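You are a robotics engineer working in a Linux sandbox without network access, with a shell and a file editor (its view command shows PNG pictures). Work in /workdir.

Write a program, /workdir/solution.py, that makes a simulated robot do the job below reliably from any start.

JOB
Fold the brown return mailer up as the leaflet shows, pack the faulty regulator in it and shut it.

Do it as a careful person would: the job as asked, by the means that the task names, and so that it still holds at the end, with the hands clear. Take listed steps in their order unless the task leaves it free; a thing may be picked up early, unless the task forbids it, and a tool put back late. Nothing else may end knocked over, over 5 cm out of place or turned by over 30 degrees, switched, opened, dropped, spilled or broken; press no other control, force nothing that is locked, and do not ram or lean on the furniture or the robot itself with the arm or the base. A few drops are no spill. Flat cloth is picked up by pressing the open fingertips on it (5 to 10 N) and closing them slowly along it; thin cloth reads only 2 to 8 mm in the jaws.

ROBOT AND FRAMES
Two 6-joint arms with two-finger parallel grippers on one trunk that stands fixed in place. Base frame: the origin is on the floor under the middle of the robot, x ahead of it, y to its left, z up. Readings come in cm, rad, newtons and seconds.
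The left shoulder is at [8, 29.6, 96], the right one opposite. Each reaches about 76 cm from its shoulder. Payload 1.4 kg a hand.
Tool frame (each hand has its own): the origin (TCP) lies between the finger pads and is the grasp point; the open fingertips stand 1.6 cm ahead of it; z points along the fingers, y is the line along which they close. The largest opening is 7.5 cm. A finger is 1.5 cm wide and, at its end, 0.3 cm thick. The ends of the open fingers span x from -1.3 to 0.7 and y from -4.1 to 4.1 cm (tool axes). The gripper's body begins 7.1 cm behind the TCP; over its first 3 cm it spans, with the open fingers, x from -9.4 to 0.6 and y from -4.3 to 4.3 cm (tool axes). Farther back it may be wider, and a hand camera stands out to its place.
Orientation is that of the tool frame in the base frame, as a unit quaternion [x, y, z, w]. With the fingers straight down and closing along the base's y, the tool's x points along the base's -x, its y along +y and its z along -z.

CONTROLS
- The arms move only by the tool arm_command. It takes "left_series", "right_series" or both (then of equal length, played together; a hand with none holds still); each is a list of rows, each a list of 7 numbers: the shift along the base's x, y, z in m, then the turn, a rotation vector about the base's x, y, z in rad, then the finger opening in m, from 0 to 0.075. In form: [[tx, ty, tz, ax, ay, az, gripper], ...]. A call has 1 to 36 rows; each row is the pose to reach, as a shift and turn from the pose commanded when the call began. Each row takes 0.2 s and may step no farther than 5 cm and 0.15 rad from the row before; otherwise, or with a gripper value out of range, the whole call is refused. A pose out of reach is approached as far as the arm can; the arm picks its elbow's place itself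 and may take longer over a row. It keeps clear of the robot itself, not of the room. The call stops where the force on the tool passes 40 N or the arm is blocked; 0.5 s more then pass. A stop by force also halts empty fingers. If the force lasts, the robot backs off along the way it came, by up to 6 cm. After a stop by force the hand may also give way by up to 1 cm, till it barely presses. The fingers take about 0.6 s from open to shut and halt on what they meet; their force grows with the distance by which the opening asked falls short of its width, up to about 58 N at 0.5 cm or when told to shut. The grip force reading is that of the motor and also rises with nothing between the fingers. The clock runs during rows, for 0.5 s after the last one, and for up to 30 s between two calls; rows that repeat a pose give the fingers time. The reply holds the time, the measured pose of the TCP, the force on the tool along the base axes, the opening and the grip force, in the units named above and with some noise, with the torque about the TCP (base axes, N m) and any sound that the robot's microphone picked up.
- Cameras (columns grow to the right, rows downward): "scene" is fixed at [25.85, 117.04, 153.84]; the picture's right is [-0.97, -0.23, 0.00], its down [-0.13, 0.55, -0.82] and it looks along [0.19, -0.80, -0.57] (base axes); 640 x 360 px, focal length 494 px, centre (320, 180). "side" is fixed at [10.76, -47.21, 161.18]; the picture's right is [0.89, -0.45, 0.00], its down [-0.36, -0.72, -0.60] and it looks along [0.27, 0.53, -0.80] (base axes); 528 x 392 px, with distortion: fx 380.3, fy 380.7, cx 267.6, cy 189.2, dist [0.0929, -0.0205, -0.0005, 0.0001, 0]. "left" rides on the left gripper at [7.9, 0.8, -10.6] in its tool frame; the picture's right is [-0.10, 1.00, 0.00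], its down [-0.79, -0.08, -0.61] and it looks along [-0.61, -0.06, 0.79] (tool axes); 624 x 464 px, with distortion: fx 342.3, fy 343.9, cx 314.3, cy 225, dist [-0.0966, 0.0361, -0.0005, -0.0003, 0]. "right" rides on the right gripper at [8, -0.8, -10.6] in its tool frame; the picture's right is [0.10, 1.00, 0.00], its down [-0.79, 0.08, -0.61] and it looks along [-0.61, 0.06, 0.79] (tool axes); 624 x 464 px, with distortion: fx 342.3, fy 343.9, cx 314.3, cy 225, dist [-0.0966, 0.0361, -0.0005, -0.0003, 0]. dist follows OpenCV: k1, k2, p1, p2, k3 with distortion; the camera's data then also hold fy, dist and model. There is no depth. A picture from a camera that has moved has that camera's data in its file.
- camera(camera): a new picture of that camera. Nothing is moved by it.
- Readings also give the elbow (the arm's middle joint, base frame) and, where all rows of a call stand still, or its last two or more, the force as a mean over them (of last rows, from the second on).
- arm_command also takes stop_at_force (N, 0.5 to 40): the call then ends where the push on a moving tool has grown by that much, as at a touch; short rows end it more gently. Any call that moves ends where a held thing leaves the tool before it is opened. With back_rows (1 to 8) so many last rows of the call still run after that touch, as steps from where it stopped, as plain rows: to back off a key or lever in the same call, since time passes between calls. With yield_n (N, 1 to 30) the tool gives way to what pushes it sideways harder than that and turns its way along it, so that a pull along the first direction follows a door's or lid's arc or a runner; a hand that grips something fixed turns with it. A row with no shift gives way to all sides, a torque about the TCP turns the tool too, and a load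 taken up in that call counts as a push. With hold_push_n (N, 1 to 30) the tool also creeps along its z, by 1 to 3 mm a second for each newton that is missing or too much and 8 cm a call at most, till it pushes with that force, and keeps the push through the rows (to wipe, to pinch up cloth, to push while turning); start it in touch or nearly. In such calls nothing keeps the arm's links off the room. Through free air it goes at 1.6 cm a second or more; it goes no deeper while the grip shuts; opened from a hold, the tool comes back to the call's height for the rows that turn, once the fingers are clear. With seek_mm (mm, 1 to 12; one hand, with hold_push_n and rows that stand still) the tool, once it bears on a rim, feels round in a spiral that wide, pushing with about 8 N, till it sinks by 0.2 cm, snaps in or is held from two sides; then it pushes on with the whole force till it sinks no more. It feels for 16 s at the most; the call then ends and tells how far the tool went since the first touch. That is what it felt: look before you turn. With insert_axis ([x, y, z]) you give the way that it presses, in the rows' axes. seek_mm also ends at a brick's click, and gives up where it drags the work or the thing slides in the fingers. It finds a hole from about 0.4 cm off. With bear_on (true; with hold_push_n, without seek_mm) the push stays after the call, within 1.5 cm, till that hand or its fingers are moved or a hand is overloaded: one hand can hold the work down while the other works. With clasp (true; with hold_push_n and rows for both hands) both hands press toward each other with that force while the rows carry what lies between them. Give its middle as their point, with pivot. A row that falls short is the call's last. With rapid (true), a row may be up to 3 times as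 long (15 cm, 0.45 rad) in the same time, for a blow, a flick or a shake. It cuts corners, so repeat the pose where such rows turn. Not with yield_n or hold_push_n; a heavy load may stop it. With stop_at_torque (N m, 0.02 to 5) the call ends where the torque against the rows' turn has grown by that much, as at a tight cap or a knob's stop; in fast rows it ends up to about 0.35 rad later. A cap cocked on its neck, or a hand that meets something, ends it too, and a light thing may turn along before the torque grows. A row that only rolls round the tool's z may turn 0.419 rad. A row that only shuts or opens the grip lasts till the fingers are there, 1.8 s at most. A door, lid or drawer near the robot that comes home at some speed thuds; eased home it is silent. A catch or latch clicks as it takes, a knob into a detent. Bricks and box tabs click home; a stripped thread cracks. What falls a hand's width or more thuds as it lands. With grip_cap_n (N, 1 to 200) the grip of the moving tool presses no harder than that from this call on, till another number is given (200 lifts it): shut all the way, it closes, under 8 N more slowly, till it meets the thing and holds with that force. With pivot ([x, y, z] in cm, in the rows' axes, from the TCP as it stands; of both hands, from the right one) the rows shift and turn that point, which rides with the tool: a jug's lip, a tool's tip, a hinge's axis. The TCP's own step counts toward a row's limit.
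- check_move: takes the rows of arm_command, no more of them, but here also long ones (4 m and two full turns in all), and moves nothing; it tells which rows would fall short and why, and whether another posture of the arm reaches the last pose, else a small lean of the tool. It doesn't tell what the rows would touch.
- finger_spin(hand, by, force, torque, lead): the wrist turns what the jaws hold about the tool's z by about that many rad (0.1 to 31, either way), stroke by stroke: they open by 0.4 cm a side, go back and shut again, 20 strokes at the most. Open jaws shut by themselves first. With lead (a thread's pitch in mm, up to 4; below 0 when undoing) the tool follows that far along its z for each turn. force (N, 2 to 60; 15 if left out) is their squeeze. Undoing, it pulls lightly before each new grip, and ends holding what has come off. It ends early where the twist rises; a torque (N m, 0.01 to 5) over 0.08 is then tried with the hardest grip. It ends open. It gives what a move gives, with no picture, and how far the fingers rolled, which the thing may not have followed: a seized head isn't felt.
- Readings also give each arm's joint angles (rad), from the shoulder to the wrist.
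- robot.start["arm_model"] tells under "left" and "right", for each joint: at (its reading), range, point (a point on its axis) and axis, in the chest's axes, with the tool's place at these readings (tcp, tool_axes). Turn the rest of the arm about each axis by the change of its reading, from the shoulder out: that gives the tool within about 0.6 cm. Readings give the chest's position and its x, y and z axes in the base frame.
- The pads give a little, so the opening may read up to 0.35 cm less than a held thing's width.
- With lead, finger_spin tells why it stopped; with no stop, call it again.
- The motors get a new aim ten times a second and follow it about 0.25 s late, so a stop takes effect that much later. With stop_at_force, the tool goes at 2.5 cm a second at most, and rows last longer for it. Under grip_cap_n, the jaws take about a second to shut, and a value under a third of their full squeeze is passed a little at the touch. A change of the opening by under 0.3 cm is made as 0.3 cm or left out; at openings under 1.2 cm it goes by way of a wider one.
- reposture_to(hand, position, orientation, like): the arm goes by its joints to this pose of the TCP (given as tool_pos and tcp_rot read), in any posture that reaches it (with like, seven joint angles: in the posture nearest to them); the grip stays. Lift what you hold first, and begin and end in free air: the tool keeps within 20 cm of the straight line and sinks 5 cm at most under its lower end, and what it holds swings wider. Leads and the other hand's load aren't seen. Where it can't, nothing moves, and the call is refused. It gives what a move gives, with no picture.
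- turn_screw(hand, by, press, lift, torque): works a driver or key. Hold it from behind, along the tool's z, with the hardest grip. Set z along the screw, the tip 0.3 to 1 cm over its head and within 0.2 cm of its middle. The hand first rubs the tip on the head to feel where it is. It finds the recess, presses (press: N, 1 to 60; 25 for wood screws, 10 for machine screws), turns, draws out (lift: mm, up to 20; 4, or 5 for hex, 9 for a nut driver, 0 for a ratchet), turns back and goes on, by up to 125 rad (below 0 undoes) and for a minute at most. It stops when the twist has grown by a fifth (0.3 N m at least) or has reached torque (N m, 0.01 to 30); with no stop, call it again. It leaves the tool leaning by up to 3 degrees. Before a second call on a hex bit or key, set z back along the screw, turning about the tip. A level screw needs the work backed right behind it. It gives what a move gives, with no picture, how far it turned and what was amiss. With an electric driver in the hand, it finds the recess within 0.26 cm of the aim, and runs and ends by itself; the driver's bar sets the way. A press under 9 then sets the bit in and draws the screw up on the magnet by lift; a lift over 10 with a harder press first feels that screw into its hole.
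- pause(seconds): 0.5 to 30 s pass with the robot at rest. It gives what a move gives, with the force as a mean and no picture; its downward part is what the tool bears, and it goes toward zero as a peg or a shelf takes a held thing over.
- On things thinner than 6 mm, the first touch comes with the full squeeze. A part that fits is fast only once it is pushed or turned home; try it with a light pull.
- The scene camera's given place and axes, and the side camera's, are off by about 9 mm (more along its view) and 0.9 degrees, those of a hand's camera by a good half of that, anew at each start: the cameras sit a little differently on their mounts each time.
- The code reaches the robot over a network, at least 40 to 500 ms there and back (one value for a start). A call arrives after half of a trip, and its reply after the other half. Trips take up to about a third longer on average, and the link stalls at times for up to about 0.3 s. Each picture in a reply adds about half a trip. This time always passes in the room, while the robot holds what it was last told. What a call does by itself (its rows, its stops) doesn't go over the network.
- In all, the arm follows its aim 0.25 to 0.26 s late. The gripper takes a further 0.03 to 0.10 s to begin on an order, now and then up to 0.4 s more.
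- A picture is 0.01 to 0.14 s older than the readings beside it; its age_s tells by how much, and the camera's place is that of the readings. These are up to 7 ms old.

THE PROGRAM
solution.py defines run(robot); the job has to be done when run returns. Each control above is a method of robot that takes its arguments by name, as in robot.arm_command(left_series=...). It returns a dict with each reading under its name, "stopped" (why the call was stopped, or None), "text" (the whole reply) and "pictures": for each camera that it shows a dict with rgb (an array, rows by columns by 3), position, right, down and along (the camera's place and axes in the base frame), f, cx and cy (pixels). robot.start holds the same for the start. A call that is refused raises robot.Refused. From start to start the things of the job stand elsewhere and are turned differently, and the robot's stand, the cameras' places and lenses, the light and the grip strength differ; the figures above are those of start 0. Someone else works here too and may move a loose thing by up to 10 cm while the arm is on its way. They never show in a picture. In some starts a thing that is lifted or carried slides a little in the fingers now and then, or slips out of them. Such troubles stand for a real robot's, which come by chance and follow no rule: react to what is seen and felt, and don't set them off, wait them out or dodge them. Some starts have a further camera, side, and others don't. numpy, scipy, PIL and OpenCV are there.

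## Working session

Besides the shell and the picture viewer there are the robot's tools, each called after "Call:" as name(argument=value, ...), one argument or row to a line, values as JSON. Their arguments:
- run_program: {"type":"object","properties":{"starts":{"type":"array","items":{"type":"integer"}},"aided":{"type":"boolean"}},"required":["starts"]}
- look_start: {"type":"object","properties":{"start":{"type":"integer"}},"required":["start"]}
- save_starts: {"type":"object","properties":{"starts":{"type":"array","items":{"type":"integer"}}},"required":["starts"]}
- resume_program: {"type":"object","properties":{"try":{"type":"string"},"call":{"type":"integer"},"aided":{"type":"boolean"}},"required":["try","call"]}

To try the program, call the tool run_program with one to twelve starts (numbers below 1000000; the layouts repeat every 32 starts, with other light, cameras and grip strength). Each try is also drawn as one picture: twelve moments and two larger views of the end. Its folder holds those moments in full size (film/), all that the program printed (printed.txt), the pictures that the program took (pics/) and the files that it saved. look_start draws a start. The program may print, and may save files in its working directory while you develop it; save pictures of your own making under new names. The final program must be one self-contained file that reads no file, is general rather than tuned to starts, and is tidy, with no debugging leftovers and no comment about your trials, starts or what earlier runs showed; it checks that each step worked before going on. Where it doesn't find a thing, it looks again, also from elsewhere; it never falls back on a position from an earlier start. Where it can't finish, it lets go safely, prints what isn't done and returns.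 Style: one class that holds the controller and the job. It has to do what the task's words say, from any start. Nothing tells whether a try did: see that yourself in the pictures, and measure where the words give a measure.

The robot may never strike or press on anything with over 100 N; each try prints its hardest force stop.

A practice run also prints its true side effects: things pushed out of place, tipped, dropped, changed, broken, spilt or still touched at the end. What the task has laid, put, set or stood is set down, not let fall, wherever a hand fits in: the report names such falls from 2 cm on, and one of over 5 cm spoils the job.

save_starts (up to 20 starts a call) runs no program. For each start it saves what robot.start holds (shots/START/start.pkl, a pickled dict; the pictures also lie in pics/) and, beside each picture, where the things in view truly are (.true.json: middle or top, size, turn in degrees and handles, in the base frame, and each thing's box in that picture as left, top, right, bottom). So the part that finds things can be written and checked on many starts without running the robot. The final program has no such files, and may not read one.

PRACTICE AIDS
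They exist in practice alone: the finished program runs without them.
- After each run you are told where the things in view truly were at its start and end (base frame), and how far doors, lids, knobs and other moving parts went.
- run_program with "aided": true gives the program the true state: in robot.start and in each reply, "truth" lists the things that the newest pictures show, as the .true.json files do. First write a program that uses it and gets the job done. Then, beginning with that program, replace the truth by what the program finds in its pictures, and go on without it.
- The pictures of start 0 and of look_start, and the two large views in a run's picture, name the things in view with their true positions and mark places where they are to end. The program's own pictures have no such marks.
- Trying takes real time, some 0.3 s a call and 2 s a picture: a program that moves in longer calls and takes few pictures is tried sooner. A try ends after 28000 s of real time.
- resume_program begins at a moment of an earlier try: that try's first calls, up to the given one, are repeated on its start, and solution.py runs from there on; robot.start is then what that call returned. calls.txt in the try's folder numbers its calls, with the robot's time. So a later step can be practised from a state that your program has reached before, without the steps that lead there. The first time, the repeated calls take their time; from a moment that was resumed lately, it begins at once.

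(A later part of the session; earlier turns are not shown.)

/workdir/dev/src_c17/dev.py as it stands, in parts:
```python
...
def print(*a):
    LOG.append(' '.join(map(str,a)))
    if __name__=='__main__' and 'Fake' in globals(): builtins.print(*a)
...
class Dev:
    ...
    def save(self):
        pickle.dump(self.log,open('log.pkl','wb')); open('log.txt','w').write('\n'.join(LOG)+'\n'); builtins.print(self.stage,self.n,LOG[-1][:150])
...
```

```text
truly, parts that move: brown return mailer left back ear turns from 90 (shut) to 0 (open) degrees: 0 at the start, -53.1 to 149.9 on the way, 89.5 at the end; brown return mailer left lid wing turns from 90 (shut) to 0 (open) degrees: 0 at the start, 0 to 159.6 on the way, 95.2 at the end; brown return mailer left wall top turns from 90 (shut) to 0 (open) degrees: -0 at the start, -0 to 99 on the way, 92.3 at the end; brown return mailer left inner wall turns from 90 (shut) to 0 (open) degrees: -0 at the start, -0 to 111.3 on the way, 87 at the end; brown return mailer left outer wall turns from 90 (shut) to 0 (open) degrees: -0 at the start, -0.2 to 90.5 on the way, 89.5 at the end; brown return mailer back wall turns from 90 (shut) to 0 (open) degrees: -0 at the start, -0.1 to 153 on the way, 91.4 at the end; brown return mailer lid turns from 90 (shut) to 0 (open) degrees: -0 at the start, -11.5 to 91 on the way, 91 at the end; brown return mailer left front ear turns from 90 (shut) to 0 (open) degrees: -0 at the start, -1.2 to 167.1 on the way, 89.5 at the end
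The regulator is packed and the mailer is shut.

start 169: the program ran to its end; ended at 1179 s after 405 calls; force stops 0; side effects: none; picture: runs/128_start169/film.png
truly, at the start (base frame, cm): brown return mailer middle [48.3, 3.3, 74.1], turned -52.0 degrees; faulty regulator middle [40.3, -33.1, 76.0], turned -159.0 degrees; brown return mailer inside top [48.6, 3.5, 74.3], turned -52.0 degrees; regulator tray middle [40.7, -33.0, 74.7], turned -159.0 degrees; brown return mailer left front ear middle [34.8, 7.2, 74.1], turned to -0.0 degrees (shut 90.0, open 0.0); brown return mailer left inner wall middle [37.2, 17.4, 74.1], turned to 0.0 degrees (shut 90.0, open 0.0); brown return mailer left wall top middle [39.0, 15.1, 74.1], turned to 0.0 degrees (shut 90.0, open 0.0); brown return mailer left outer wall middle [40.8, 12.7, 74.1], turned to -0.0 degrees (shut 90.0, open 0.0); brown return mailer right front ear middle [48.9, -10.8, 74.1], turned to -0.0 degrees (shut 90.0, open 0.0); brown return mailer left back ear middle [47.6, 17.4, 74.1], turned to 0.0 degrees (shut 90.0, open 0.0); brown return mailer front wall middle [41.8, -1.8, 74.1], turned to 0.0 degrees (shut 90.0, open 0.0); brown return mailer right inner wall middle [59.4, -10.8, 74.1], turned to 0.0 degrees (shut 90.0, open 0.0); brown return mailer back wall middle [54.8, 8.4, 74.1], turned to -0.0 degrees (shut 90.0, open 0.0); brown return mailer right wall top middle [57.5, -8.5, 74.1], turned to 0.0 degrees (shut 90.0, open 0.0); brown return mailer right outer wall middle [55.7, -6.1, 74.1], turned to -0.0 degrees (shut 90.0, open 0.0); brown return mailer left lid wing middle [55.0, 21.5, 74.1], turned to 0.0 degrees (shut 90.0, open 0.0)
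truly, at the end (base frame, cm): brown return mailer middle [41.2, 11.5, 74.1], turned -87.0 degrees; faulty regulator middle [41.4, 10.9, 75.9], turned -88.0 degrees; brown return mailer inside top [41.6, 11.6, 74.3], turned -87.0 degrees; regulator tray middle [40.7, -33.0, 74.7], turned -159.0 degrees; brown return mailer left wall top middle [40.7, 20.5, 79.4], turned to 91.8 degrees (shut 90.0, open 0.0); brown return mailer left front ear middle [37.5, 20.4, 76.7], turned to 89.5 degrees (shut 90.0, open 0.0); brown return mailer left outer wall middle [40.7, 20.9, 76.8], turned to 89.5 degrees (shut 90.0, open 0.0); brown return mailer left inner wall middle [40.7, 20.2, 76.8], turned to 87.5 degrees (shut 90.0, open 0.0); brown return mailer left lid wing middle [40.7, 19.7, 77.3], turned to 91.4 degrees (shut 90.0, open 0.0); brown return mailer left back ear middle [43.8, 20.7, 76.6], turned to 89.5 degrees (shut 90.0, open 0.0); brown return mailer lid middle [41.2, 11.5, 79.2], turned to 91.0 degrees (shut 90.0, open 0.0); brown return mailer front wall middle [35.5, 11.2, 76.8], turned to 89.1 degrees (shut 90.0, open 0.0); brown return mailer tuck flap middle [35.8, 11.2, 76.7], turned to 88.5 degrees (shut 90.0, open 0.0); brown return mailer back wall middle [46.8, 11.8, 76.8], turned to 91.4 degrees (shut 90.0, open 0.0)
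truly, parts that move: brown return mailer left front ear turns from 90 (shut) to 0 (open) degrees: -0 at the start, -0 to 164.9 on the way, 89.5 at the end; brown return mailer left inner wall turns from 90 (shut) to 0 (open) degrees: 0 at the start, 0 to 106.6 on the way, 87.5 at the end; brown return mailer left wall top turns from 90 (shut) to 0 (open) degrees: 0 at the start, -0.1 to 99.1 on the way, 91.8 at the end; brown return mailer left outer wall turns from 90 (shut) to 0 (open) degrees: -0 at the start, -0 to 90.5 on the way, 89.5 at the end; brown return mailer right front ear turns from 90 (shut) to 0 (open) degrees: -0 at the start, -0 to 151.8 on the way, 89.5 at the end; brown return mailer left back ear turns from 90 (shut) to 0 (open) degrees: 0 at the start, -50.8 to 146.2 on the way, 89.5 at the end; brown return mailer front wall turns from 90 (shut) to 0 (open) degrees: 0 at the start, 0 to 91.9 on the way, 89.1 at the end; brown return mailer right inner wall turns from 90 (shut) to 0 (open) degrees: 0 at the start, 0 to 105 on the way, 86.8 at the end
The regulator is packed and the mailer is shut.

start 170: the program ran to its end; ended at 1180 s after 397 calls; force stops 0; side effects: none; picture: runs/128_start170/film.png
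truly, at the start (base frame, cm): brown return mailer middle [33.7, 23.0, 74.1], turned -105.0 degrees; faulty regulator middle [50.1, -14.2, 76.0], turned 149.0 degrees; brown return mailer inside top [34.1, 22.9, 74.3], turned -105.0 degrees; brown return mailer left outer wall middle [36.7, 34.6, 74.1], turned to -0.0 degrees (shut 90.0, open 0.0); brown return mailer left back ear middle [44.5, 32.0, 74.1], turned to 0.0 degrees (shut 90.0, open 0.0); brown return mailer left wall top middle [37.5, 37.5, 74.1], turned to 0.0 degrees (shut 90.0, open 0.0); brown return mailer left inner wall middle [38.2, 40.3, 74.1], turned to 0.0 degrees (shut 90.0, open 0.0); brown return mailer back wall middle [41.7, 20.8, 74.1], turned to -0.0 degrees (shut 90.0, open 0.0); brown return mailer left front ear middle [28.7, 36.1, 74.1], turned to -0.0 degrees (shut 90.0, open 0.0); brown return mailer front wall middle [25.7, 25.1, 74.1], turned to 0.0 degrees (shut 90.0, open 0.0); brown return mailer left lid wing middle [52.3, 28.5, 74.1], turned to 0.0 degrees (shut 90.0, open 0.0); brown return mailer lid middle [49.6, 18.8, 74.1], turned to -0.0 degrees (shut 90.0, open 0.0); brown return mailer right outer wall middle [30.6, 11.4, 74.1], turned to -0.0 degrees (shut 90.0, open 0.0); brown return mailer right back ear middle [38.7, 9.8, 74.1], turned to 0.0 degrees (shut 90.0, open 0.0); brown return mailer right front ear middle [22.9, 13.9, 74.1], turned to -0.0 degrees (shut 90.0, open 0.0); brown return mailer right lid wing middle [47.1, 9.0, 74.1], turned to 0.0 degrees (shut 90.0, open 0.0)
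truly, at the end (base frame, cm): brown return mailer middle [39.6, 11.6, 74.1], turned -87.0 degrees; faulty regulator middle [40.2, 10.7, 75.9], turned -87.0 degrees; brown return mailer inside top [40.0, 11.6, 74.3], turned -87.0 degrees; brown return mailer left wall top middle [39.1, 20.6, 79.4], turned to 92.3 degrees (shut 90.0, open 0.0); brown return mailer left front ear middle [35.9, 20.5, 76.7], turned to 89.5 degrees (shut 90.0, open 0.0); brown return mailer left outer wall middle [39.1, 21.0, 76.8], turned to 89.5 degrees (shut 90.0, open 0.0); brown return mailer left inner wall middle [39.2, 20.2, 76.8], turned to 86.9 degrees (shut 90.0, open 0.0); brown return mailer left lid wing middle [39.2, 19.7, 77.3], turned to 92.8 degrees (shut 90.0, open 0.0); brown return mailer left back ear middle [42.2, 20.8, 76.6], turned to 89.5 degrees (shut 90.0, open 0.0); regulator tray middle [50.4, -14.4, 74.7], turned 149.0 degrees; brown return mailer lid middle [39.6, 11.6, 79.2], turned to 91.0 degrees (shut 90.0, open 0.0); brown return mailer front wall middle [33.9, 11.3, 76.8], turned to 89.1 degrees (shut 90.0, open 0.0); brown return mailer tuck flap middle [34.2, 11.4, 76.7], turned to 88.5 degrees (shut 90.0, open 0.0); brown return mailer back wall middle [45.1, 11.9, 76.8], turned to 91.4 degrees (shut 90.0, open 0.0)
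truly, parts that move: brown return mailer left outer wall turns from 90 (shut) to 0 (open) degrees: -0 at the start, -0 to 90.5 on the way, 89.5 at the end; brown return mailer left back ear turns from 90 (shut) to 0 (open) degrees: 0 at the start, -42.1 to 146.2 on the way, 89.5 at the end; brown return mailer left wall top turns from 90 (shut) to 0 (open) degrees: 0 at the start, 0 to 98.9 on the way, 92.3 at the end; brown return mailer left inner wall turns from 90 (shut) to 0 (open) degrees: 0 at the start, 0 to 106.8 on the way, 86.9 at the end; brown return mailer back wall turns from 90 (shut) to 0 (open) degrees: -0 at the start, -0 to 150 on the way, 91.4 at the end; brown return mailer left front ear turns from 90 (shut) to 0 (open) degrees: -0 at the start, -0 to 167.5 on the way, 89.5 at the end; brown return mailer front wall turns from 90 (shut) to 0 (open) degrees: 0 at the start, 0 to 101 on the way, 89.1 at the end; brown return mailer left lid wing turns from 90 (shut) to 0 (open) degrees: 0 at the start, 0 to 156.5 on the way, 92.8 at the end
The regulator is packed and the mailer is shut.

start 171: the program ran to its end; ended at 1079 s after 418 calls; force stops 0; side effects: none; picture: runs/128_start171/film.png
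truly, at the start (base frame, cm): brown return mailer middle [45.9, 22.5, 74.1], turned -142.0 degrees; faulty regulator middle [48.7, -15.6, 76.0], turned 88.0 degrees; brown return mailer inside top [46.1, 22.2, 74.3], turned -142.0 degrees; brown return mailer right front ear middle [31.8, 22.0, 74.1], turned to -0.0 degrees (shut 90.0, open 0.0); brown return mailer right outer wall middle [36.3, 15.2, 74.1], turned to -0.0 degrees (shut 90.0, open 0.0); brown return mailer right wall top middle [34.0, 13.4, 74.1], turned to 0.0 degrees (shut 90.0, open 0.0); brown return mailer front wall middle [40.8, 29.1, 74.1], turned to 0.0 degrees (shut 90.0, open 0.0); brown return mailer right inner wall middle [31.7, 11.6, 74.1], turned to 0.0 degrees (shut 90.0, open 0.0); brown return mailer right back ear middle [41.8, 9.1, 74.1], turned to 0.0 degrees (shut 90.0, open 0.0); brown return mailer back wall middle [50.9, 16.0, 74.1], turned to -0.0 degrees (shut 90.0, open 0.0); brown return mailer left front ear middle [50.0, 36.0, 74.1], turned to -0.0 degrees (shut 90.0, open 0.0); brown return mailer left outer wall middle [55.4, 29.9, 74.1], turned to -0.0 degrees (shut 90.0, open 0.0); brown return mailer right lid wing middle [47.9, 3.2, 74.1], turned to 0.0 degrees (shut 90.0, open 0.0); brown return mailer left wall top middle [57.7, 31.7, 74.1], turned to 0.0 degrees (shut 90.0, open 0.0); brown return mailer lid middle [55.9, 9.5, 74.1], turned to -0.0 degrees (shut 90.0, open 0.0); brown return mailer left back ear middle [59.9, 23.1, 74.1], turned to 0.0 degrees (shut 90.0, open 0.0)
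truly, at the end (base frame, cm): brown return mailer middle [39.9, 11.2, 74.1], turned -88.0 degrees; faulty regulator middle [40.3, 11.6, 75.9], turned 94.0 degrees; brown return mailer inside top [40.3, 11.2, 74.3], turned -88.0 degrees; brown return mailer left wall top middle [39.6, 20.2, 79.5], turned to 87.9 degrees (shut 90.0, open 0.0); brown return mailer left front ear middle [36.3, 20.1, 76.7], turned to 89.5 degrees (shut 90.0, open 0.0); brown return mailer left outer wall middle [39.5, 20.6, 76.8], turned to 89.5 degrees (shut 90.0, open 0.0); brown return mailer left inner wall middle [39.6, 19.9, 76.9], turned to 91.4 degrees (shut 90.0, open 0.0); brown return mailer left lid wing middle [39.6, 19.3, 77.3], turned to 93.7 degrees (shut 90.0, open 0.0); brown return mailer left back ear middle [42.7, 20.3, 76.6], turned to 89.5 degrees (shut 90.0, open 0.0); regulator tray middle [48.7, -16.0, 74.7], turned 88.0 degrees; brown return mailer lid middle [39.9, 11.2, 79.2], turned to 91.1 degrees (shut 90.0, open 0.0); brown return mailer front wall middle [34.2, 11.0, 76.8], turned to 89.1 degrees (shut 90.0, open 0.0); brown return mailer tuck flap middle [34.5, 11.0, 76.7], turned to 88.5 degrees (shut 90.0, open 0.0); brown return mailer back wall middle [45.5, 11.4, 76.8], turned to 91.3 degrees (shut 90.0, open 0.0)
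truly, parts that move: brown return mailer right front ear turns from 90 (shut) to 0 (open) degrees: -0 at the start, -0 to 158.7 on the way, 89.5 at the end; brown return mailer right outer wall turns from 90 (shut) to 0 (open) degrees: -0 at the start, -0 to 90.5 on the way, 89.5 at the end; brown return mailer right wall top turns from 90 (shut) to 0 (open) degrees: 0 at the start, 0 to 98.4 on the way, 91.4 at the end; brown return mailer front wall turns from 90 (shut) to 0 (open) degrees: 0 at the start, 0 to 100.8 on the way, 89.1 at the end; brown return mailer right inner wall turns from 90 (shut) to 0 (open) degrees: 0 at the start, 0 to 110 on the way, 87.8 at the end; brown return mailer right back ear turns from 90 (shut) to 0 (open) degrees: 0 at the start, -47.8 to 148.7 on the way, 89.5 at the end; brown return mailer back wall turns from 90 (shut) to 0 (open) degrees: -0 at the start, -0.1 to 151.5 on the way, 91.3 at the end; brown return mailer left front ear turns from 90 (shut) to 0 (open) degrees: -0 at the start, -0 to 164.7 on the way, 89.5 at the end
The regulator is packed and the mailer is shut.

start 172: the program ran to its end; ended at 1174 s after 404 calls; force stops 0; side effects: none; picture: runs/128_start172/film.png
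truly, at the start (base frame, cm): brown return mailer middle [49.6, 24.8, 74.1], turned -58.0 degrees; faulty regulator middle [53.1, -13.1, 76.0], turned 22.0 degrees; brown return mailer inside top [49.9, 25.0, 74.3], turned -58.0 degrees; brown return mailer left front ear middle [36.6, 30.3, 74.1], turned to -0.0 degrees (shut 90.0, open 0.0); brown return mailer front wall middle [42.5, 20.5, 74.1], turned to 0.0 degrees (shut 90.0, open 0.0); brown return mailer left outer wall middle [43.3, 35.0, 74.1], turned to -0.0 degrees (shut 90.0, open 0.0); brown return mailer left wall top middle [41.7, 37.6, 74.1], turned to 0.0 degrees (shut 90.0, open 0.0); brown return mailer left inner wall middle [40.2, 40.1, 74.1], turned to 0.0 degrees (shut 90.0, open 0.0); brown return mailer right front ear middle [48.6, 10.8, 74.1], turned to -0.0 degrees (shut 90.0, open 0.0); brown return mailer left back ear middle [50.5, 38.9, 74.1], turned to 0.0 degrees (shut 90.0, open 0.0); brown return mailer right outer wall middle [55.9, 14.6, 74.1], turned to -0.0 degrees (shut 90.0, open 0.0); brown return mailer back wall middle [56.6, 29.2, 74.1], turned to -0.0 degrees (shut 90.0, open 0.0); brown return mailer right wall top middle [57.4, 12.1, 74.1], turned to 0.0 degrees (shut 90.0, open 0.0); brown return mailer right inner wall middle [59.0, 9.6, 74.1], turned to 0.0 degrees (shut 90.0, open 0.0); brown return mailer right back ear middle [62.5, 19.4, 74.1], turned to 0.0 degrees (shut 90.0, open 0.0); brown return mailer left lid wing middle [58.3, 42.1, 74.1], turned to 0.0 degrees (shut 90.0, open 0.0)
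truly, at the end (base frame, cm): brown return mailer middle [40.8, 11.2, 74.1], turned -89.0 degrees; faulty regulator middle [41.4, 11.3, 75.9], turned 91.0 degrees; brown return mailer inside top [41.2, 11.2, 74.3], turned -89.0 degrees; brown return mailer left wall top middle [40.7, 20.2, 79.4], turned to 92.7 degrees (shut 90.0, open 0.0); brown return mailer left front ear middle [37.5, 20.1, 76.7], turned to 89.5 degrees (shut 90.0, open 0.0); brown return mailer left outer wall middle [40.7, 20.5, 76.8], turned to 89.5 degrees (shut 90.0, open 0.0); brown return mailer left inner wall middle [40.7, 19.8, 76.8], turned to 86.5 degrees (shut 90.0, open 0.0); brown return mailer left lid wing middle [40.7, 19.3, 77.3], turned to 92.3 degrees (shut 90.0, open 0.0); brown return mailer left back ear middle [43.8, 20.2, 76.6], turned to 89.5 degrees (shut 90.0, open 0.0); brown return mailer front wall middle [35.1, 11.1, 76.8], turned to 89.1 degrees (shut 90.0, open 0.0); brown return mailer lid middle [40.9, 11.2, 79.2], turned to 91.1 degrees (shut 90.0, open 0.0); brown return mailer tuck flap middle [35.4, 11.1, 76.7], turned to 88.5 degrees (shut 90.0, open 0.0); regulator tray middle [52.7, -13.2, 74.7], turned 22.0 degrees; brown return mailer back wall middle [46.4, 11.2, 76.8], turned to 91.3 degrees (shut 90.0, open 0.0)
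truly, parts that move: brown return mailer left front ear turns from 90 (shut) to 0 (open) degrees: -0 at the start, -0 to 166.7 on the way, 89.5 at the end; brown return mailer front wall turns from 90 (shut) to 0 (open) degrees: 0 at the start, 0 to 95.8 on the way, 89.1 at the end; brown return mailer left outer wall turns from 90 (shut) to 0 (open) degrees: -0 at the start, -0.1 to 90.5 on the way, 89.5 at the end; brown return mailer left wall top turns from 90 (shut) to 0 (open) degrees: 0 at the start, 0 to 98.8 on the way, 92.7 at the end; brown return mailer left inner wall turns from 90 (shut) to 0 (open) degrees: 0 at the start, 0 to 109.9 on the way, 86.5 at the end; brown return mailer right front ear turns from 90 (shut) to 0 (open) degrees: -0 at the start, -0 to 155.8 on the way, 89.5 at the end; brown return mailer left back ear turns from 90 (shut) to 0 (open) degrees: 0 at the start, -52.3 to 148 on the way, 89.5 at the end; brown return mailer right outer wall turns from 90 (shut) to 0 (open) degrees: -0 at the start, -0 to 90 on the way, 89.5 at the end
The regulator is packed and the mailer is shut.

start 173: the program ran to its end; ended at 1004 s after 370 calls; force stops 0; side effects: none; picture: runs/128_start173/film.png
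truly, at the start (base frame, cm): brown return mailer middle [38.5, 23.9, 74.1], turned -32.0 degrees; faulty regulator middle [43.9, -10.5, 76.0], turned 131.0 degrees; brown return mailer inside top [38.7, 24.2, 74.3], turned -32.0 degrees; brown return mailer left outer wall middle [28.4, 30.3, 74.1], turned to -0.0 degrees (shut 90.0, open 0.0); brown return mailer left front ear middle [24.5, 23.1, 74.1], turned to -0.0 degrees (shut 90.0, open 0.0); brown return mailer left wall top middle [25.8, 31.8, 74.1], turned to 0.0 degrees (shut 90.0, open 0.0); brown return mailer front wall middle [34.1, 16.9, 74.1], turned to 0.0 degrees (shut 90.0, open 0.0); brown return mailer left inner wall middle [23.3, 33.4, 74.1], turned to 0.0 degrees (shut 90.0, open 0.0); brown return mailer left back ear middle [33.2, 36.9, 74.1], turned to 0.0 degrees (shut 90.0, open 0.0); brown return mailer back wall middle [42.9, 30.9, 74.1], turned to -0.0 degrees (shut 90.0, open 0.0); brown return mailer left lid wing middle [38.8, 43.3, 74.1], turned to 0.0 degrees (shut 90.0, open 0.0); brown return mailer right front ear middle [43.9, 10.9, 74.1], turned to -0.0 degrees (shut 90.0, open 0.0); brown return mailer right outer wall middle [48.7, 17.5, 74.1], turned to -0.0 degrees (shut 90.0, open 0.0); brown return mailer lid middle [47.3, 37.8, 74.1], turned to -0.0 degrees (shut 90.0, open 0.0); brown return mailer right back ear middle [52.6, 24.7, 74.1], turned to 0.0 degrees (shut 90.0, open 0.0); brown return mailer right wall top middle [51.2, 15.9, 74.1], turned to 0.0 degrees (shut 90.0, open 0.0)
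truly, at the end (base frame, cm): brown return mailer middle [40.8, 11.3, 74.1], turned -87.0 degrees; faulty regulator middle [41.3, 11.8, 75.9], turned 95.0 degrees; brown return mailer inside top [41.2, 11.4, 74.3], turned -87.0 degrees; brown return mailer left wall top middle [40.3, 20.3, 79.5], turned to 87.6 degrees (shut 90.0, open 0.0); brown return mailer left front ear middle [37.1, 20.2, 76.7], turned to 89.5 degrees (shut 90.0, open 0.0); brown return mailer left outer wall middle [40.3, 20.7, 76.8], turned to 89.5 degrees (shut 90.0, open 0.0); brown return mailer left inner wall middle [40.4, 20.0, 76.9], turned to 91.6 degrees (shut 90.0, open 0.0); brown return mailer left lid wing middle [40.4, 19.5, 77.3], turned to 91.2 degrees (shut 90.0, open 0.0); brown return mailer left back ear middle [43.5, 20.5, 76.6], turned to 89.5 degrees (shut 90.0, open 0.0); regulator tray middle [44.1, -10.7, 74.7], turned 131.0 degrees; brown return mailer lid middle [40.8, 11.3, 79.2], turned to 91.1 degrees (shut 90.0, open 0.0); brown return mailer front wall middle [35.1, 11.0, 76.8], turned to 89.2 degrees (shut 90.0, open 0.0); brown return mailer tuck flap middle [35.4, 11.1, 76.7], turned to 88.4 degrees (shut 90.0, open 0.0); brown return mailer back wall middle [46.4, 11.6, 76.8], turned to 91.3 degrees (shut 90.0, open 0.0)
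truly, parts that move: brown return mailer left outer wall turns from 90 (shut) to 0 (open) degrees: -0 at the start, -0 to 90.5 on the way, 89.5 at the end; brown return mailer left front ear turns from 90 (shut) to 0 (open) degrees: -0 at the start, -0 to 167.7 on the way, 89.5 at the end; brown return mailer left wall top turns from 90 (shut) to 0 (open) degrees: 0 at the start, 0 to 98.5 on the way, 87.6 at the end; brown return mailer front wall turns from 90 (shut) to 0 (open) degrees: 0 at the start, 0 to 95 on the way, 89.2 at the end; brown return mailer left inner wall turns from 90 (shut) to 0 (open) degrees: 0 at the start, 0 to 111.2 on the way, 91.6 at the end; brown return mailer left back ear turns from 90 (shut) to 0 (open) degrees: 0 at the start, -55.4 to 149.4 on the way, 89.5 at the end; brown return mailer back wall turns from 90 (shut) to 0 (open) degrees: -0 at the start, -0 to 153.7 on the way, 91.3 at the end; brown return mailer left lid wing turns from 90 (shut) to 0 (open) degrees: 0 at the start, 0 to 157.3 on the way, 91.2 at the end
The regulator is packed and the mailer is shut.

start 174: the program ran to its end; ended at 1080 s after 396 calls; force stops 0; side effects: none; picture: runs/128_start174/film.png
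truly, at the start (base frame, cm): brown return mailer middle [37.8, 19.0, 74.1], turned -108.0 degrees; faulty regulator middle [43.5, -23.0, 76.0], turned 97.0 degrees; brown return mailer inside top [38.1, 18.8, 74.3], turned -108.0 degrees; brown return mailer front wall middle [29.9, 21.5, 74.1], turned to 0.0 degrees (shut 90.0, open 0.0); brown return mailer right front ear middle [26.5, 10.5, 74.1], turned to -0.0 degrees (shut 90.0, open 0.0); brown return mailer right outer wall middle [34.1, 7.5, 74.1], turned to -0.0 degrees (shut 90.0, open 0.0); brown return mailer right wall top middle [33.2, 4.7, 74.1], turned to 0.0 degrees (shut 90.0, open 0.0); brown return mailer right inner wall middle [32.3, 1.9, 74.1], turned to 0.0 degrees (shut 90.0, open 0.0); brown return mailer left front ear middle [33.5, 32.4, 74.1], turned to -0.0 degrees (shut 90.0, open 0.0); brown return mailer back wall middle [45.7, 16.4, 74.1], turned to -0.0 degrees (shut 90.0, open 0.0); regulator tray middle [43.5, -23.4, 74.7], turned 97.0 degrees; brown return mailer right back ear middle [42.1, 5.6, 74.1], turned to 0.0 degrees (shut 90.0, open 0.0); brown return mailer left outer wall middle [41.4, 30.4, 74.1], turned to -0.0 degrees (shut 90.0, open 0.0); brown return mailer left wall top middle [42.3, 33.2, 74.1], turned to 0.0 degrees (shut 90.0, open 0.0); brown return mailer left back ear middle [49.0, 27.4, 74.1], turned to 0.0 degrees (shut 90.0, open 0.0); brown return mailer left inner wall middle [43.2, 36.0, 74.1], turned to 0.0 degrees (shut 90.0, open 0.0)
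truly, at the end (base frame, cm): brown return mailer middle [40.0, 11.6, 74.1], turned -87.0 degrees; faulty regulator middle [40.4, 11.9, 75.9], turned 94.0 degrees; brown return mailer inside top [40.4, 11.6, 74.3], turned -87.0 degrees; regulator tray middle [43.5, -23.4, 74.7], turned 97.0 degrees; brown return mailer left wall top middle [39.5, 20.6, 79.4], turned to 91.1 degrees (shut 90.0, open 0.0); brown return mailer left front ear middle [36.3, 20.4, 76.7], turned to 89.5 degrees (shut 90.0, open 0.0); brown return mailer left outer wall middle [39.4, 20.9, 76.8], turned to 89.5 degrees (shut 90.0, open 0.0); brown return mailer left inner wall middle [39.5, 20.2, 76.8], turned to 88.2 degrees (shut 90.0, open 0.0); brown return mailer left lid wing middle [39.5, 19.6, 77.3], turned to 94.1 degrees (shut 90.0, open 0.0); brown return mailer left back ear middle [42.6, 20.8, 76.6], turned to 89.5 degrees (shut 90.0, open 0.0); brown return mailer lid middle [40.0, 11.6, 79.2], turned to 91.0 degrees (shut 90.0, open 0.0); brown return mailer front wall middle [34.3, 11.3, 76.8], turned to 89.1 degrees (shut 90.0, open 0.0); brown return mailer tuck flap middle [34.6, 11.3, 76.7], turned to 88.5 degrees (shut 90.0, open 0.0); brown return mailer back wall middle [45.6, 11.9, 76.8], turned to 91.4 degrees (shut 90.0, open 0.0)
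truly, parts that move: brown return mailer front wall turns from 90 (shut) to 0 (open) degrees: 0 at the start, 0 to 94.8 on the way, 89.1 at the end; brown return mailer right front ear turns from 90 (shut) to 0 (open) degrees: -0 at the start, -0 to 152.4 on the way, 89.5 at the end; brown return mailer right outer wall turns from 90 (shut) to 0 (open) degrees: -0 at the start, -0.1 to 90.5 on the way, 89.5 at the end; brown return mailer right wall top turns from 90 (shut) to 0 (open) degrees: 0 at the start, -0.1 to 98.4 on the way, 92.2 at the end; brown return mailer right inner wall turns from 90 (shut) to 0 (open) degrees: 0 at the start, 0 to 110.8 on the way, 87 at the end; brown return mailer left front ear turns from 90 (shut) to 0 (open) degrees: -0 at the start, -0 to 160.5 on the way, 89.5 at the end; brown return mailer back wall turns from 90 (shut) to 0 (open) degrees: -0 at the start, -0.1 to 151.4 on the way, 91.4 at the end; brown return mailer right back ear turns from 90 (shut) to 0 (open) degrees: 0 at the start, -47.5 to 150.4 on the way, 89.5 at the end
The regulator is packed and the mailer is shut.

start 175: the program ran to its end; ended at 1334 s after 455 calls; force stops 0; side effects: none; picture: runs/128_start175/film.png
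truly, at the start (base frame, cm): brown return mailer middle [49.6, 32.7, 74.1], turned 50.0 degrees; faulty regulator middle [50.5, -6.0, 76.0], turned 151.0 degrees; brown return mailer inside top [49.3, 32.9, 74.3], turned 50.0 degrees; brown return mailer left back ear middle [35.9, 29.2, 74.1], turned to 0.0 degrees (shut 90.0, open 0.0); brown return mailer left lid wing middle [30.4, 35.6, 74.1], turned to 0.0 degrees (shut 90.0, open 0.0); brown return mailer left wall top middle [39.9, 21.2, 74.1], turned to 0.0 degrees (shut 90.0, open 0.0); brown return mailer left outer wall middle [41.8, 23.5, 74.1], turned to -0.0 degrees (shut 90.0, open 0.0); brown return mailer left inner wall middle [38.0, 19.0, 74.1], turned to 0.0 degrees (shut 90.0, open 0.0); brown return mailer back wall middle [43.2, 38.1, 74.1], turned to -0.0 degrees (shut 90.0, open 0.0); brown return mailer lid middle [37.0, 43.3, 74.1], turned to -0.0 degrees (shut 90.0, open 0.0); brown return mailer tuck flap middle [31.1, 48.3, 74.1], turned to -0.0 degrees (shut 90.0, open 0.0); brown return mailer left front ear middle [48.4, 18.7, 74.1], turned to -0.0 degrees (shut 90.0, open 0.0); brown return mailer front wall middle [55.9, 27.4, 74.1], turned to 0.0 degrees (shut 90.0, open 0.0); brown return mailer right lid wing middle [43.4, 51.1, 74.1], turned to 0.0 degrees (shut 90.0, open 0.0); brown return mailer right back ear middle [50.7, 46.7, 74.1], turned to 0.0 degrees (shut 90.0, open 0.0); brown return mailer right outer wall middle [57.3, 41.9, 74.1], turned to -0.0 degrees (shut 90.0, open 0.0)
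truly, at the end (base frame, cm): brown return mailer middle [40.0, 16.6, 74.1], turned -86.0 degrees; brown return mailer inside top [40.4, 16.6, 74.3], turned -86.0 degrees; brown return mailer left wall top middle [39.3, 25.5, 79.4], turned to 92.2 degrees (shut 90.0, open 0.0); brown return mailer left front ear middle [36.1, 25.3, 76.7], turned to 89.5 degrees (shut 90.0, open 0.0); brown return mailer left outer wall middle [39.2, 25.9, 76.8], turned to 89.5 degrees (shut 90.0, open 0.0); brown return mailer left inner wall middle [39.3, 25.2, 76.8], turned to 87.1 degrees (shut 90.0, open 0.0); brown return mailer left lid wing middle [39.3, 24.6, 77.3], turned to 93.2 degrees (shut 90.0, open 0.0); brown return mailer left back ear middle [42.4, 25.8, 76.6], turned to 89.5 degrees (shut 90.0, open 0.0); brown return mailer lid middle [40.0, 16.6, 79.2], turned to 91.0 degrees (shut 90.0, open 0.0); brown return mailer front wall middle [34.3, 16.1, 76.8], turned to 89.1 degrees (shut 90.0, open 0.0); brown return mailer tuck flap middle [34.6, 16.1, 76.7], turned to 88.5 degrees (shut 90.0, open 0.0); brown return mailer back wall middle [45.5, 17.0, 76.8], turned to 91.4 degrees (shut 90.0, open 0.0); brown return mailer right lid wing middle [40.6, 8.5, 77.3], turned to 93.4 degrees (shut 90.0, open 0.0); brown return mailer right wall top middle [40.6, 7.6, 79.4], turned to 92.1 degrees (shut 90.0, open 0.0)
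truly, parts that move: brown return mailer left back ear turns from 90 (shut) to 0 (open) degrees: 0 at the start, -43.5 to 144.9 on the way, 89.5 at the end; brown return mailer left lid wing turns from 90 (shut) to 0 (open) degrees: 0 at the start, 0 to 156.2 on the way, 93.2 at the end; brown return mailer left wall top turns from 90 (shut) to 0 (open) degrees: 0 at the start, -0.2 to 99.1 on the way, 92.2 at the end; brown return mailer left outer wall turns from 90 (shut) to 0 (open) degrees: -0 at the start, -0.1 to 90.5 on the way, 89.5 at the end; brown return mailer left inner wall turns from 90 (shut) to 0 (open) degrees: 0 at the start, 0 to 111.1 on the way, 87.1 at the end; brown return mailer back wall turns from 90 (shut) to 0 (open) degrees: -0 at the start, -0.1 to 150.4 on the way, 91.4 at the end; brown return mailer lid turns from 90 (shut) to 0 (open) degrees: -0 at the start, -6.3 to 91.1 on the way, 91 at the end; brown return mailer tuck flap turns from 90 (shut) to 0 (open) degrees: -0 at the start, -0 to 123.1 on the way, 88.5 at the end
The regulator is packed and the mailer is shut.
```

View /workdir/runs/128_start166/film.png

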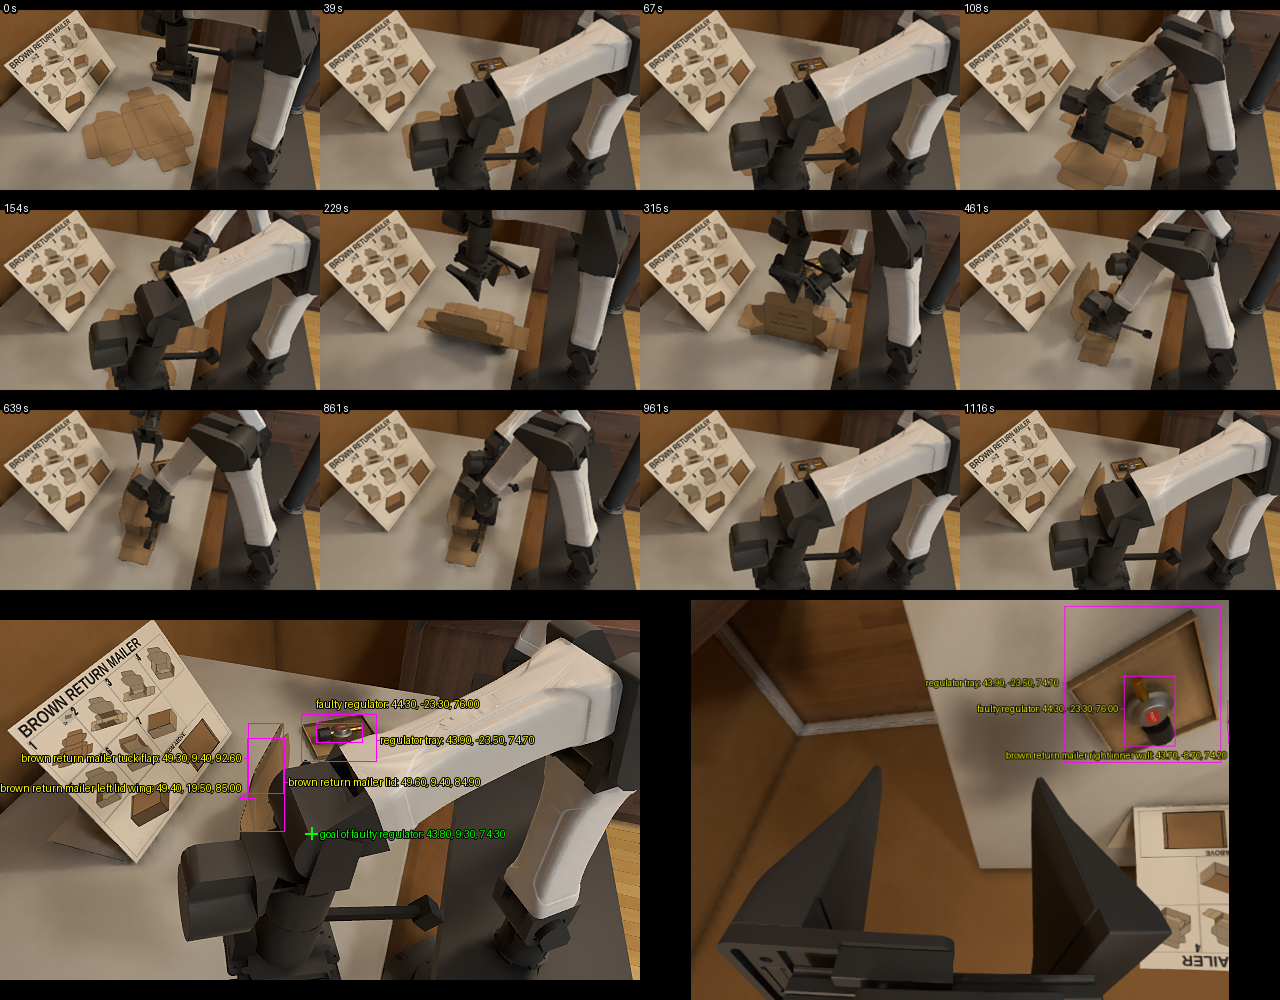

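```bash
cd /workdir && grep -n "    def lock_side" -B1 -A95 solution.py | cut -d- -f2- | cut -c1-150
```

```text
888:    def lock_side(self, side):
        """A side wall holds once both its tabs have clicked into the floor."""
        if self.clicks < 2:
            self.roll_in(side)
        if self.clicks:
            self.press_ridge(side)
        if self.clicks >= 2 - self.attempt // 2:
            self.fixed += [name + side for name in ('outer', 'top', 'inner', 'frontear', 'backear')]

    def roll_in(self, side):
        """Get under a side, raise it, roll its inner wall over the ears and stroke that down, in a light pinch, till the tabs click."""
        hand, holder, s = WORKER[side], other_hand(WORKER[side]), SIDE[side]
        outer, top, inner = (name + side for name in ('outer', 'top', 'inner'))

        def pose(a, bend, opening=0.0, force=3.0, behind=0.0, reach=3.0):
            R, t = self.panel(inner, **{outer: a, top: max(bend - 20, 0) / 2, inner: bend - max(bend - 20, 0) / 2})
            place = R @ (s * (15.305 + reach), -1.3, -CARD / 2 - behind) + t
            lean = np.interp(a + bend, [50, 110, 180, 225], [48, 22, 18, 0])
            return Pose(np.maximum(place, (-99, -99, 1.2)), down(90, 24, s * lean), opening, finger(s, opening), force * R[:, 2])

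        def behind_outer(a, behind=0.0):
            place = self.on_panel(outer, (s * 12.8, -1.3, -CARD / 2 - behind), **{outer: a})
            return Pose(np.maximum(place, (-99, -99, 1.2)), down(90, 24, s * 45), 6.0, finger(-s, 6.0))

        def astride(opening, height, force=0.0):
            return Pose(vec(s * (9.45 - opening / 2), -1.3, height), down(90, 24, 0), opening, push=-force * UP, square=True)

        def poses():
            rest, bend = self.angle(outer), max(self.angle(top) + self.angle(inner), 0)
            if bend > 70:
                way = [shifted(behind_outer(rest, 1), 2 * s, 0, 6), behind_outer(rest, 1), *map(behind_outer, np.linspace(rest, 90, 6))]
            else:
                begin = Pose(self.on_panel(inner, (s * 22, -1.3, 0)) * (1, 1, 0) + 1.2 * UP, down(90, 24, s * 48))
                way = [shifted(begin, 0, 0, 4), begin, shifted(begin, -s * 2.7, 0, 0)]
                way = way if rest < 15 else [backed_off(pose(rest, bend, behind=2), 4)]
                way += [pose(a, bend + 7 * min(a / 15, 1), np.interp(a, [50, 90], [0, 3]), 1.5,
                             np.interp(a, [0, 30], [1.5, 0.3]), np.interp(a, [20, 60], [4, 3]))
                        for a in np.linspace(np.clip(rest, 12, 85), 90, 15)]
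            way += [pose(90, b, np.interp(b, [20, 60], [3, 4.2]), 4, 0.2, np.interp(b, [90, 135], [3, 3.8]))
                    for b in np.linspace(np.clip(bend + 10, 35, 120), 135, 11)]
            way += [astride(*step) for step in ((3.7, 2.2), (3.2, 1.5), (2.7, 1.1), (2.3, 1.1), (1.9, 1.2), (1.5, 1.3), (0.8, 1.3))]
            return way + [astride(1.5, 3), astride(0.8, 3)] + [astride(0.8, *step) for step in ((2.2, 12), (1.6, 13), (1.1, 14))]
        self.hold_front(holder, 35)
        if not self.fixed:
            self.square_back_wall(side)
        way = self.approach(hand, poses, outer)
        way, (raised, pinch, *slide) = way[:-5], way[-5:]
        if self.angle(outer) < 15:
            held = *self.aim[holder], None
            self.go({holder: [self.tipped(holder, (-s * 9.3, 0, 0), (0, -s, 0), 9.5 + self.attempt)], hand: [way.pop(0)]}, step=1)
            self.move(hand, way.pop(0), step=1)
            self.move(holder, held, step=0.5)
        self.move(hand, *way[:-6])
        self.wait(20)
        self.move(hand, *way[-6:], way[-1], way[-1])
        for name in (outer, top, inner):
            self.expect(crease(name), rad(90), rad(3))
        for opening, hardest in [(0.8, 20)] * 5 + [(0.8, 60), (0.7, 60)]:
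            if self.clicks < 2:
                self.move(hand, (*self.read(hand), 1.5), (None, None, 1.5), raised, *[(*pinch[:2], opening)] * 4)
            for command in slide:
                if self.clicks < 2 and self.reply[hand + '_grip_force'] < hardest:
                    self.move(hand, (*command[:2], opening), step=0.2)
        self.release(hand)
        if not self.clicks:
            self.take_stock(outer, top, inner)

    def press_ridge(self, side):
        """Press a side wall home, so that its top is flat for the lid to lie on."""
        hand, touch = WORKER[side], Pose(vec(SIDE[side] * 8.75, 0, 5.6), down(90, 24, 0), push=-3 * UP)
        poses = [backed_off(touch, 5), backed_off(touch, 1), touch, touch, *[touch._replace(push=-(18 + 3 * self.attempt) * UP)] * 3]
        self.move(hand, *self.approach(hand, lambda: poses, 'outer' + side), step=0.6)
        self.wait(10)
        self.lift_off(hand)

    # ---- packing

    def regulator_in_mailer(self):
        x, y, turn = change_of(self.x[STAND], self.regulator)
        return np.r_[vec(x, y) @ rotv(self.x[5] * UP)[:2, :2], wrap(2 * deg(turn)) / 2]

    def packed(self):
        return (np.abs(self.regulator_in_mailer() - (0, 0.4, 0)) < (1.8, 1.9, 35)).all()

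    def regulator_grips(self, hand):
        """Poses for taking the regulator across its round body and for setting it down, chosen for their reach and room."""
        def grips(turned, skew, twist, pitch):
            return (Pose(vec(*self.regulator[:2], TABLE + 1.3), down(deg(self.regulator[2]) + turned + skew, pitch), 7.5),
                    Pose(vec(0, -0.3, 1.17), down(180 + skew - twist, pitch)))

        def rating(choice):
            take, put = grips(*choice)
            poses = [take, backed_off(take, 8), *self.placed([put, shifted(put, 0, -1, 6.5)])]
            q, margin = self.inverse(hand, np.array([p.place - p.turn @ TIP for p in poses]), np.array([p.turn for p in poses]))
            gaps = [self.clearance(hand, *where).min()
                    for where in ((q[2:], 6.5, FINGER_ENDS), (q, 6.5, WHOLE_HAND), (q[:2], 7.5, FINGERS))]
```

```bash
cd /workdir && awk '$2>520 && $2<760 {printf "%s %s %s; ", $1,$2,substr($4,1,3)}' runs/128_start166/calls.txt; echo; ls runs/128_start166/pics | grep png | tail -50 | tr '\n' ' '; grep -c camera runs/128_start166/calls.txt; ls runs/128_start166/pics | grep -c png; grep -n "    def tipped" -A10 solution.py; grep -n "    def hold_front" -A32 solution.py | cut -d- -f2-
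```

```text
224 522.4 arm; 225 527.9 pau; 226 530.1 arm; 227 534.1 arm; 228 535.2 pau; 229 535.3 cam; 230 537.6 arm; 231 538.8 arm; 232 540.1 arm; 233 546.3 arm; 234 566.8 pau; 235 569.0 arm; 236 570.9 arm; 237 574.1 arm; 238 575.4 arm; 239 576.8 arm; 240 578.9 arm; 241 582.1 arm; 242 583.4 arm; 243 584.8 arm; 244 586.9 arm; 245 590.1 arm; 246 591.4 arm; 247 592.8 arm; 248 594.9 arm; 249 598.6 arm; 250 599.9 arm; 251 601.3 arm; 252 603.4 arm; 253 606.6 arm; 254 608.1 arm; 255 609.5 arm; 256 611.6 arm; 257 614.8 arm; 258 616.7 arm; 259 618.0 arm; 260 620.2 arm; 261 623.3 arm; 262 624.7 arm; 263 626.0 arm; 264 628.4 arm; 265 630.1 arm; 266 631.2 pau; 267 631.3 cam; 268 639.3 arm; 269 640.4 pau; 270 640.5 cam; 271 643.4 arm; 272 648.9 pau; 273 651.1 arm; 274 655.0 arm; 275 656.1 pau; 276 656.2 cam; 277 658.6 arm; 278 659.8 arm; 279 661.1 arm; 280 667.3 arm; 281 687.8 pau; 282 690.0 arm; 283 692.0 arm; 284 695.1 arm; 285 696.4 arm; 286 697.8 arm; 287 700.0 arm; 288 703.7 arm; 289 705.0 arm; 290 706.4 arm; 291 708.5 arm; 292 712.2 arm; 293 713.5 arm; 294 714.9 arm; 295 717.0 arm; 296 720.2 arm; 297 721.5 arm; 298 722.9 arm; 299 725.1 arm; 300 728.2 arm; 301 729.6 arm; 302 730.9 arm; 303 733.1 arm; 304 736.2 arm; 305 737.6 arm; 306 739.0 arm; 307 741.1 arm; 308 744.3 arm; 309 745.6 arm; 310 747.0 arm; 311 749.5 arm; 312 751.2 arm; 313 752.4 pau; 314 752.4 cam; 
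120_left.png 127_left.png 131_left.png 134_right.png 148_left.png 151_left.png 155_right.png 166_left.png 170_left.png 174_right.png 187_right.png 191_left.png 198_right.png 201_right.png 207_right.png 210_right.png 216_right.png 219_left.png 224_right.png 229_left.png 232_left.png 238_left.png 241_left.png 247_left.png 250_right.png 254_left.png 260_right.png 263_right.png 269_right.png 310_right.png 314_right.png 320_right.png 360_right.png 365_left.png 369_left.png 373_right.png 377_left.png 383_right.png 386_right.png 392_right.png 432_right.png 436_left.png 440_left.png 444_right.png 449_left.png 454_right.png 457_right.png 463_right.png 503_right.png 507_left.png 73
77
777:    def tipped(self, holder, pivot, axis, angle):
778-        """The holder's command that tips the mailer about this line on the table."""
779-        (p, R), turn = self.aim[holder], rotv(rad(angle) * rotv(self.x[5] * UP) @ axis)
780-        return self.at(*pivot) + turn @ (p - self.at(*pivot)) + 0.6 * UP, turn @ R, None
781-
782-    def raise_front_wall(self):
783-        """Tip the mailer back by its lid, slide one finger under the front wall, pinch that and turn it past upright."""
784-        holder, hand = HANDS
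785-
786-        def pose(a, reach=2.3, opening=0.0, press=0.0):
787-            return self.front_grip('left', a, 32, reach, opening, press)
813:    def hold_front(self, hand, pitch=25, upright=89.3):
        """Pinch the front wall, set it upright and press the mailer on the table at its second stand.

        The wall must not lean in, or the top of a side wall would come down on its edge.
        """
        if self.holder == hand:
            return
        self.release(other_hand(hand))
        self.park(other_hand(hand))
        goal, within = self.second_stand(), 1.2 if self.attempt else 2.4

        def poses():
            rest, wide = max(self.angle('front'), 62), np.interp(self.angle('front'), [45, 58, 85], [5.2, 4, 3.2])
            way = [self.front_grip(hand, rest, pitch, *grip) for grip in ((10, wide), (6, wide), (2, wide), (2, 0), (2, 0), (2, 0))]
            way += [self.front_grip(hand, a, pitch, press=press) for a, press in zip(np.linspace(rest, upright, 5), np.linspace(4, 14, 5))]
            if self.off(goal) < within:
                return way
            moved = self.carried(self.front_grip(hand, upright, pitch), goal)
            return way[:-2] + moved + [moved[-1]._replace(push=way[-1].push)]
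        way = self.approach(hand, poses, 'front' if self.off(goal) < within else 'floor', True)
        self.move(hand, *way[:5], step=1.5)
        self.check_pinch(hand)
        self.holder = hand
        if self.off(goal) >= within:
            self.expect(STAND, goal, (0.7, 0.7, rad(3)))
        self.expect(crease('front'), rad(upright), rad(2))
        self.move(hand, *way[5:], step=1.5, turn=0.08, carrying=True)
        self.overview(other_hand(hand))

    # ---- ears and side walls

    def fold_ear(self, wall, side):
        hand, s, name = WORKER[side], SIDE[side], wall + 'ear' + side
```

```bash
cd /workdir && python3 - <<'EOF'
from PIL import Image, ImageDraw
n=['260_right','263_right','269_right','310_right','314_right','320_right']
im=Image.new('RGB',(420*3,312*2))
for i,k in enumerate(n):
    a=Image.open(f'runs/128_start166/pics/{k}.png').resize((420,312)); ImageDraw.Draw(a).text((4,4),k,fill='yellow'); im.paste(a,(i%3*420,i//3*312))
im.save('dev/m.png')
EOF
cat > solution.py <<'EOF'
def run(robot):
    s = robot.start
    print(s.get('stopped'), [l for l in s.get('text').splitlines() if 'tool_pos' in l or 'force' in l or 'rot' in l])
    robot.camera(camera='right')
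    robot.camera(camera='scene')
    try: robot.camera(camera='side')
    except robot.Refused: pass
    robot.camera(camera='left')
EOF
```

```text
(no output)
```

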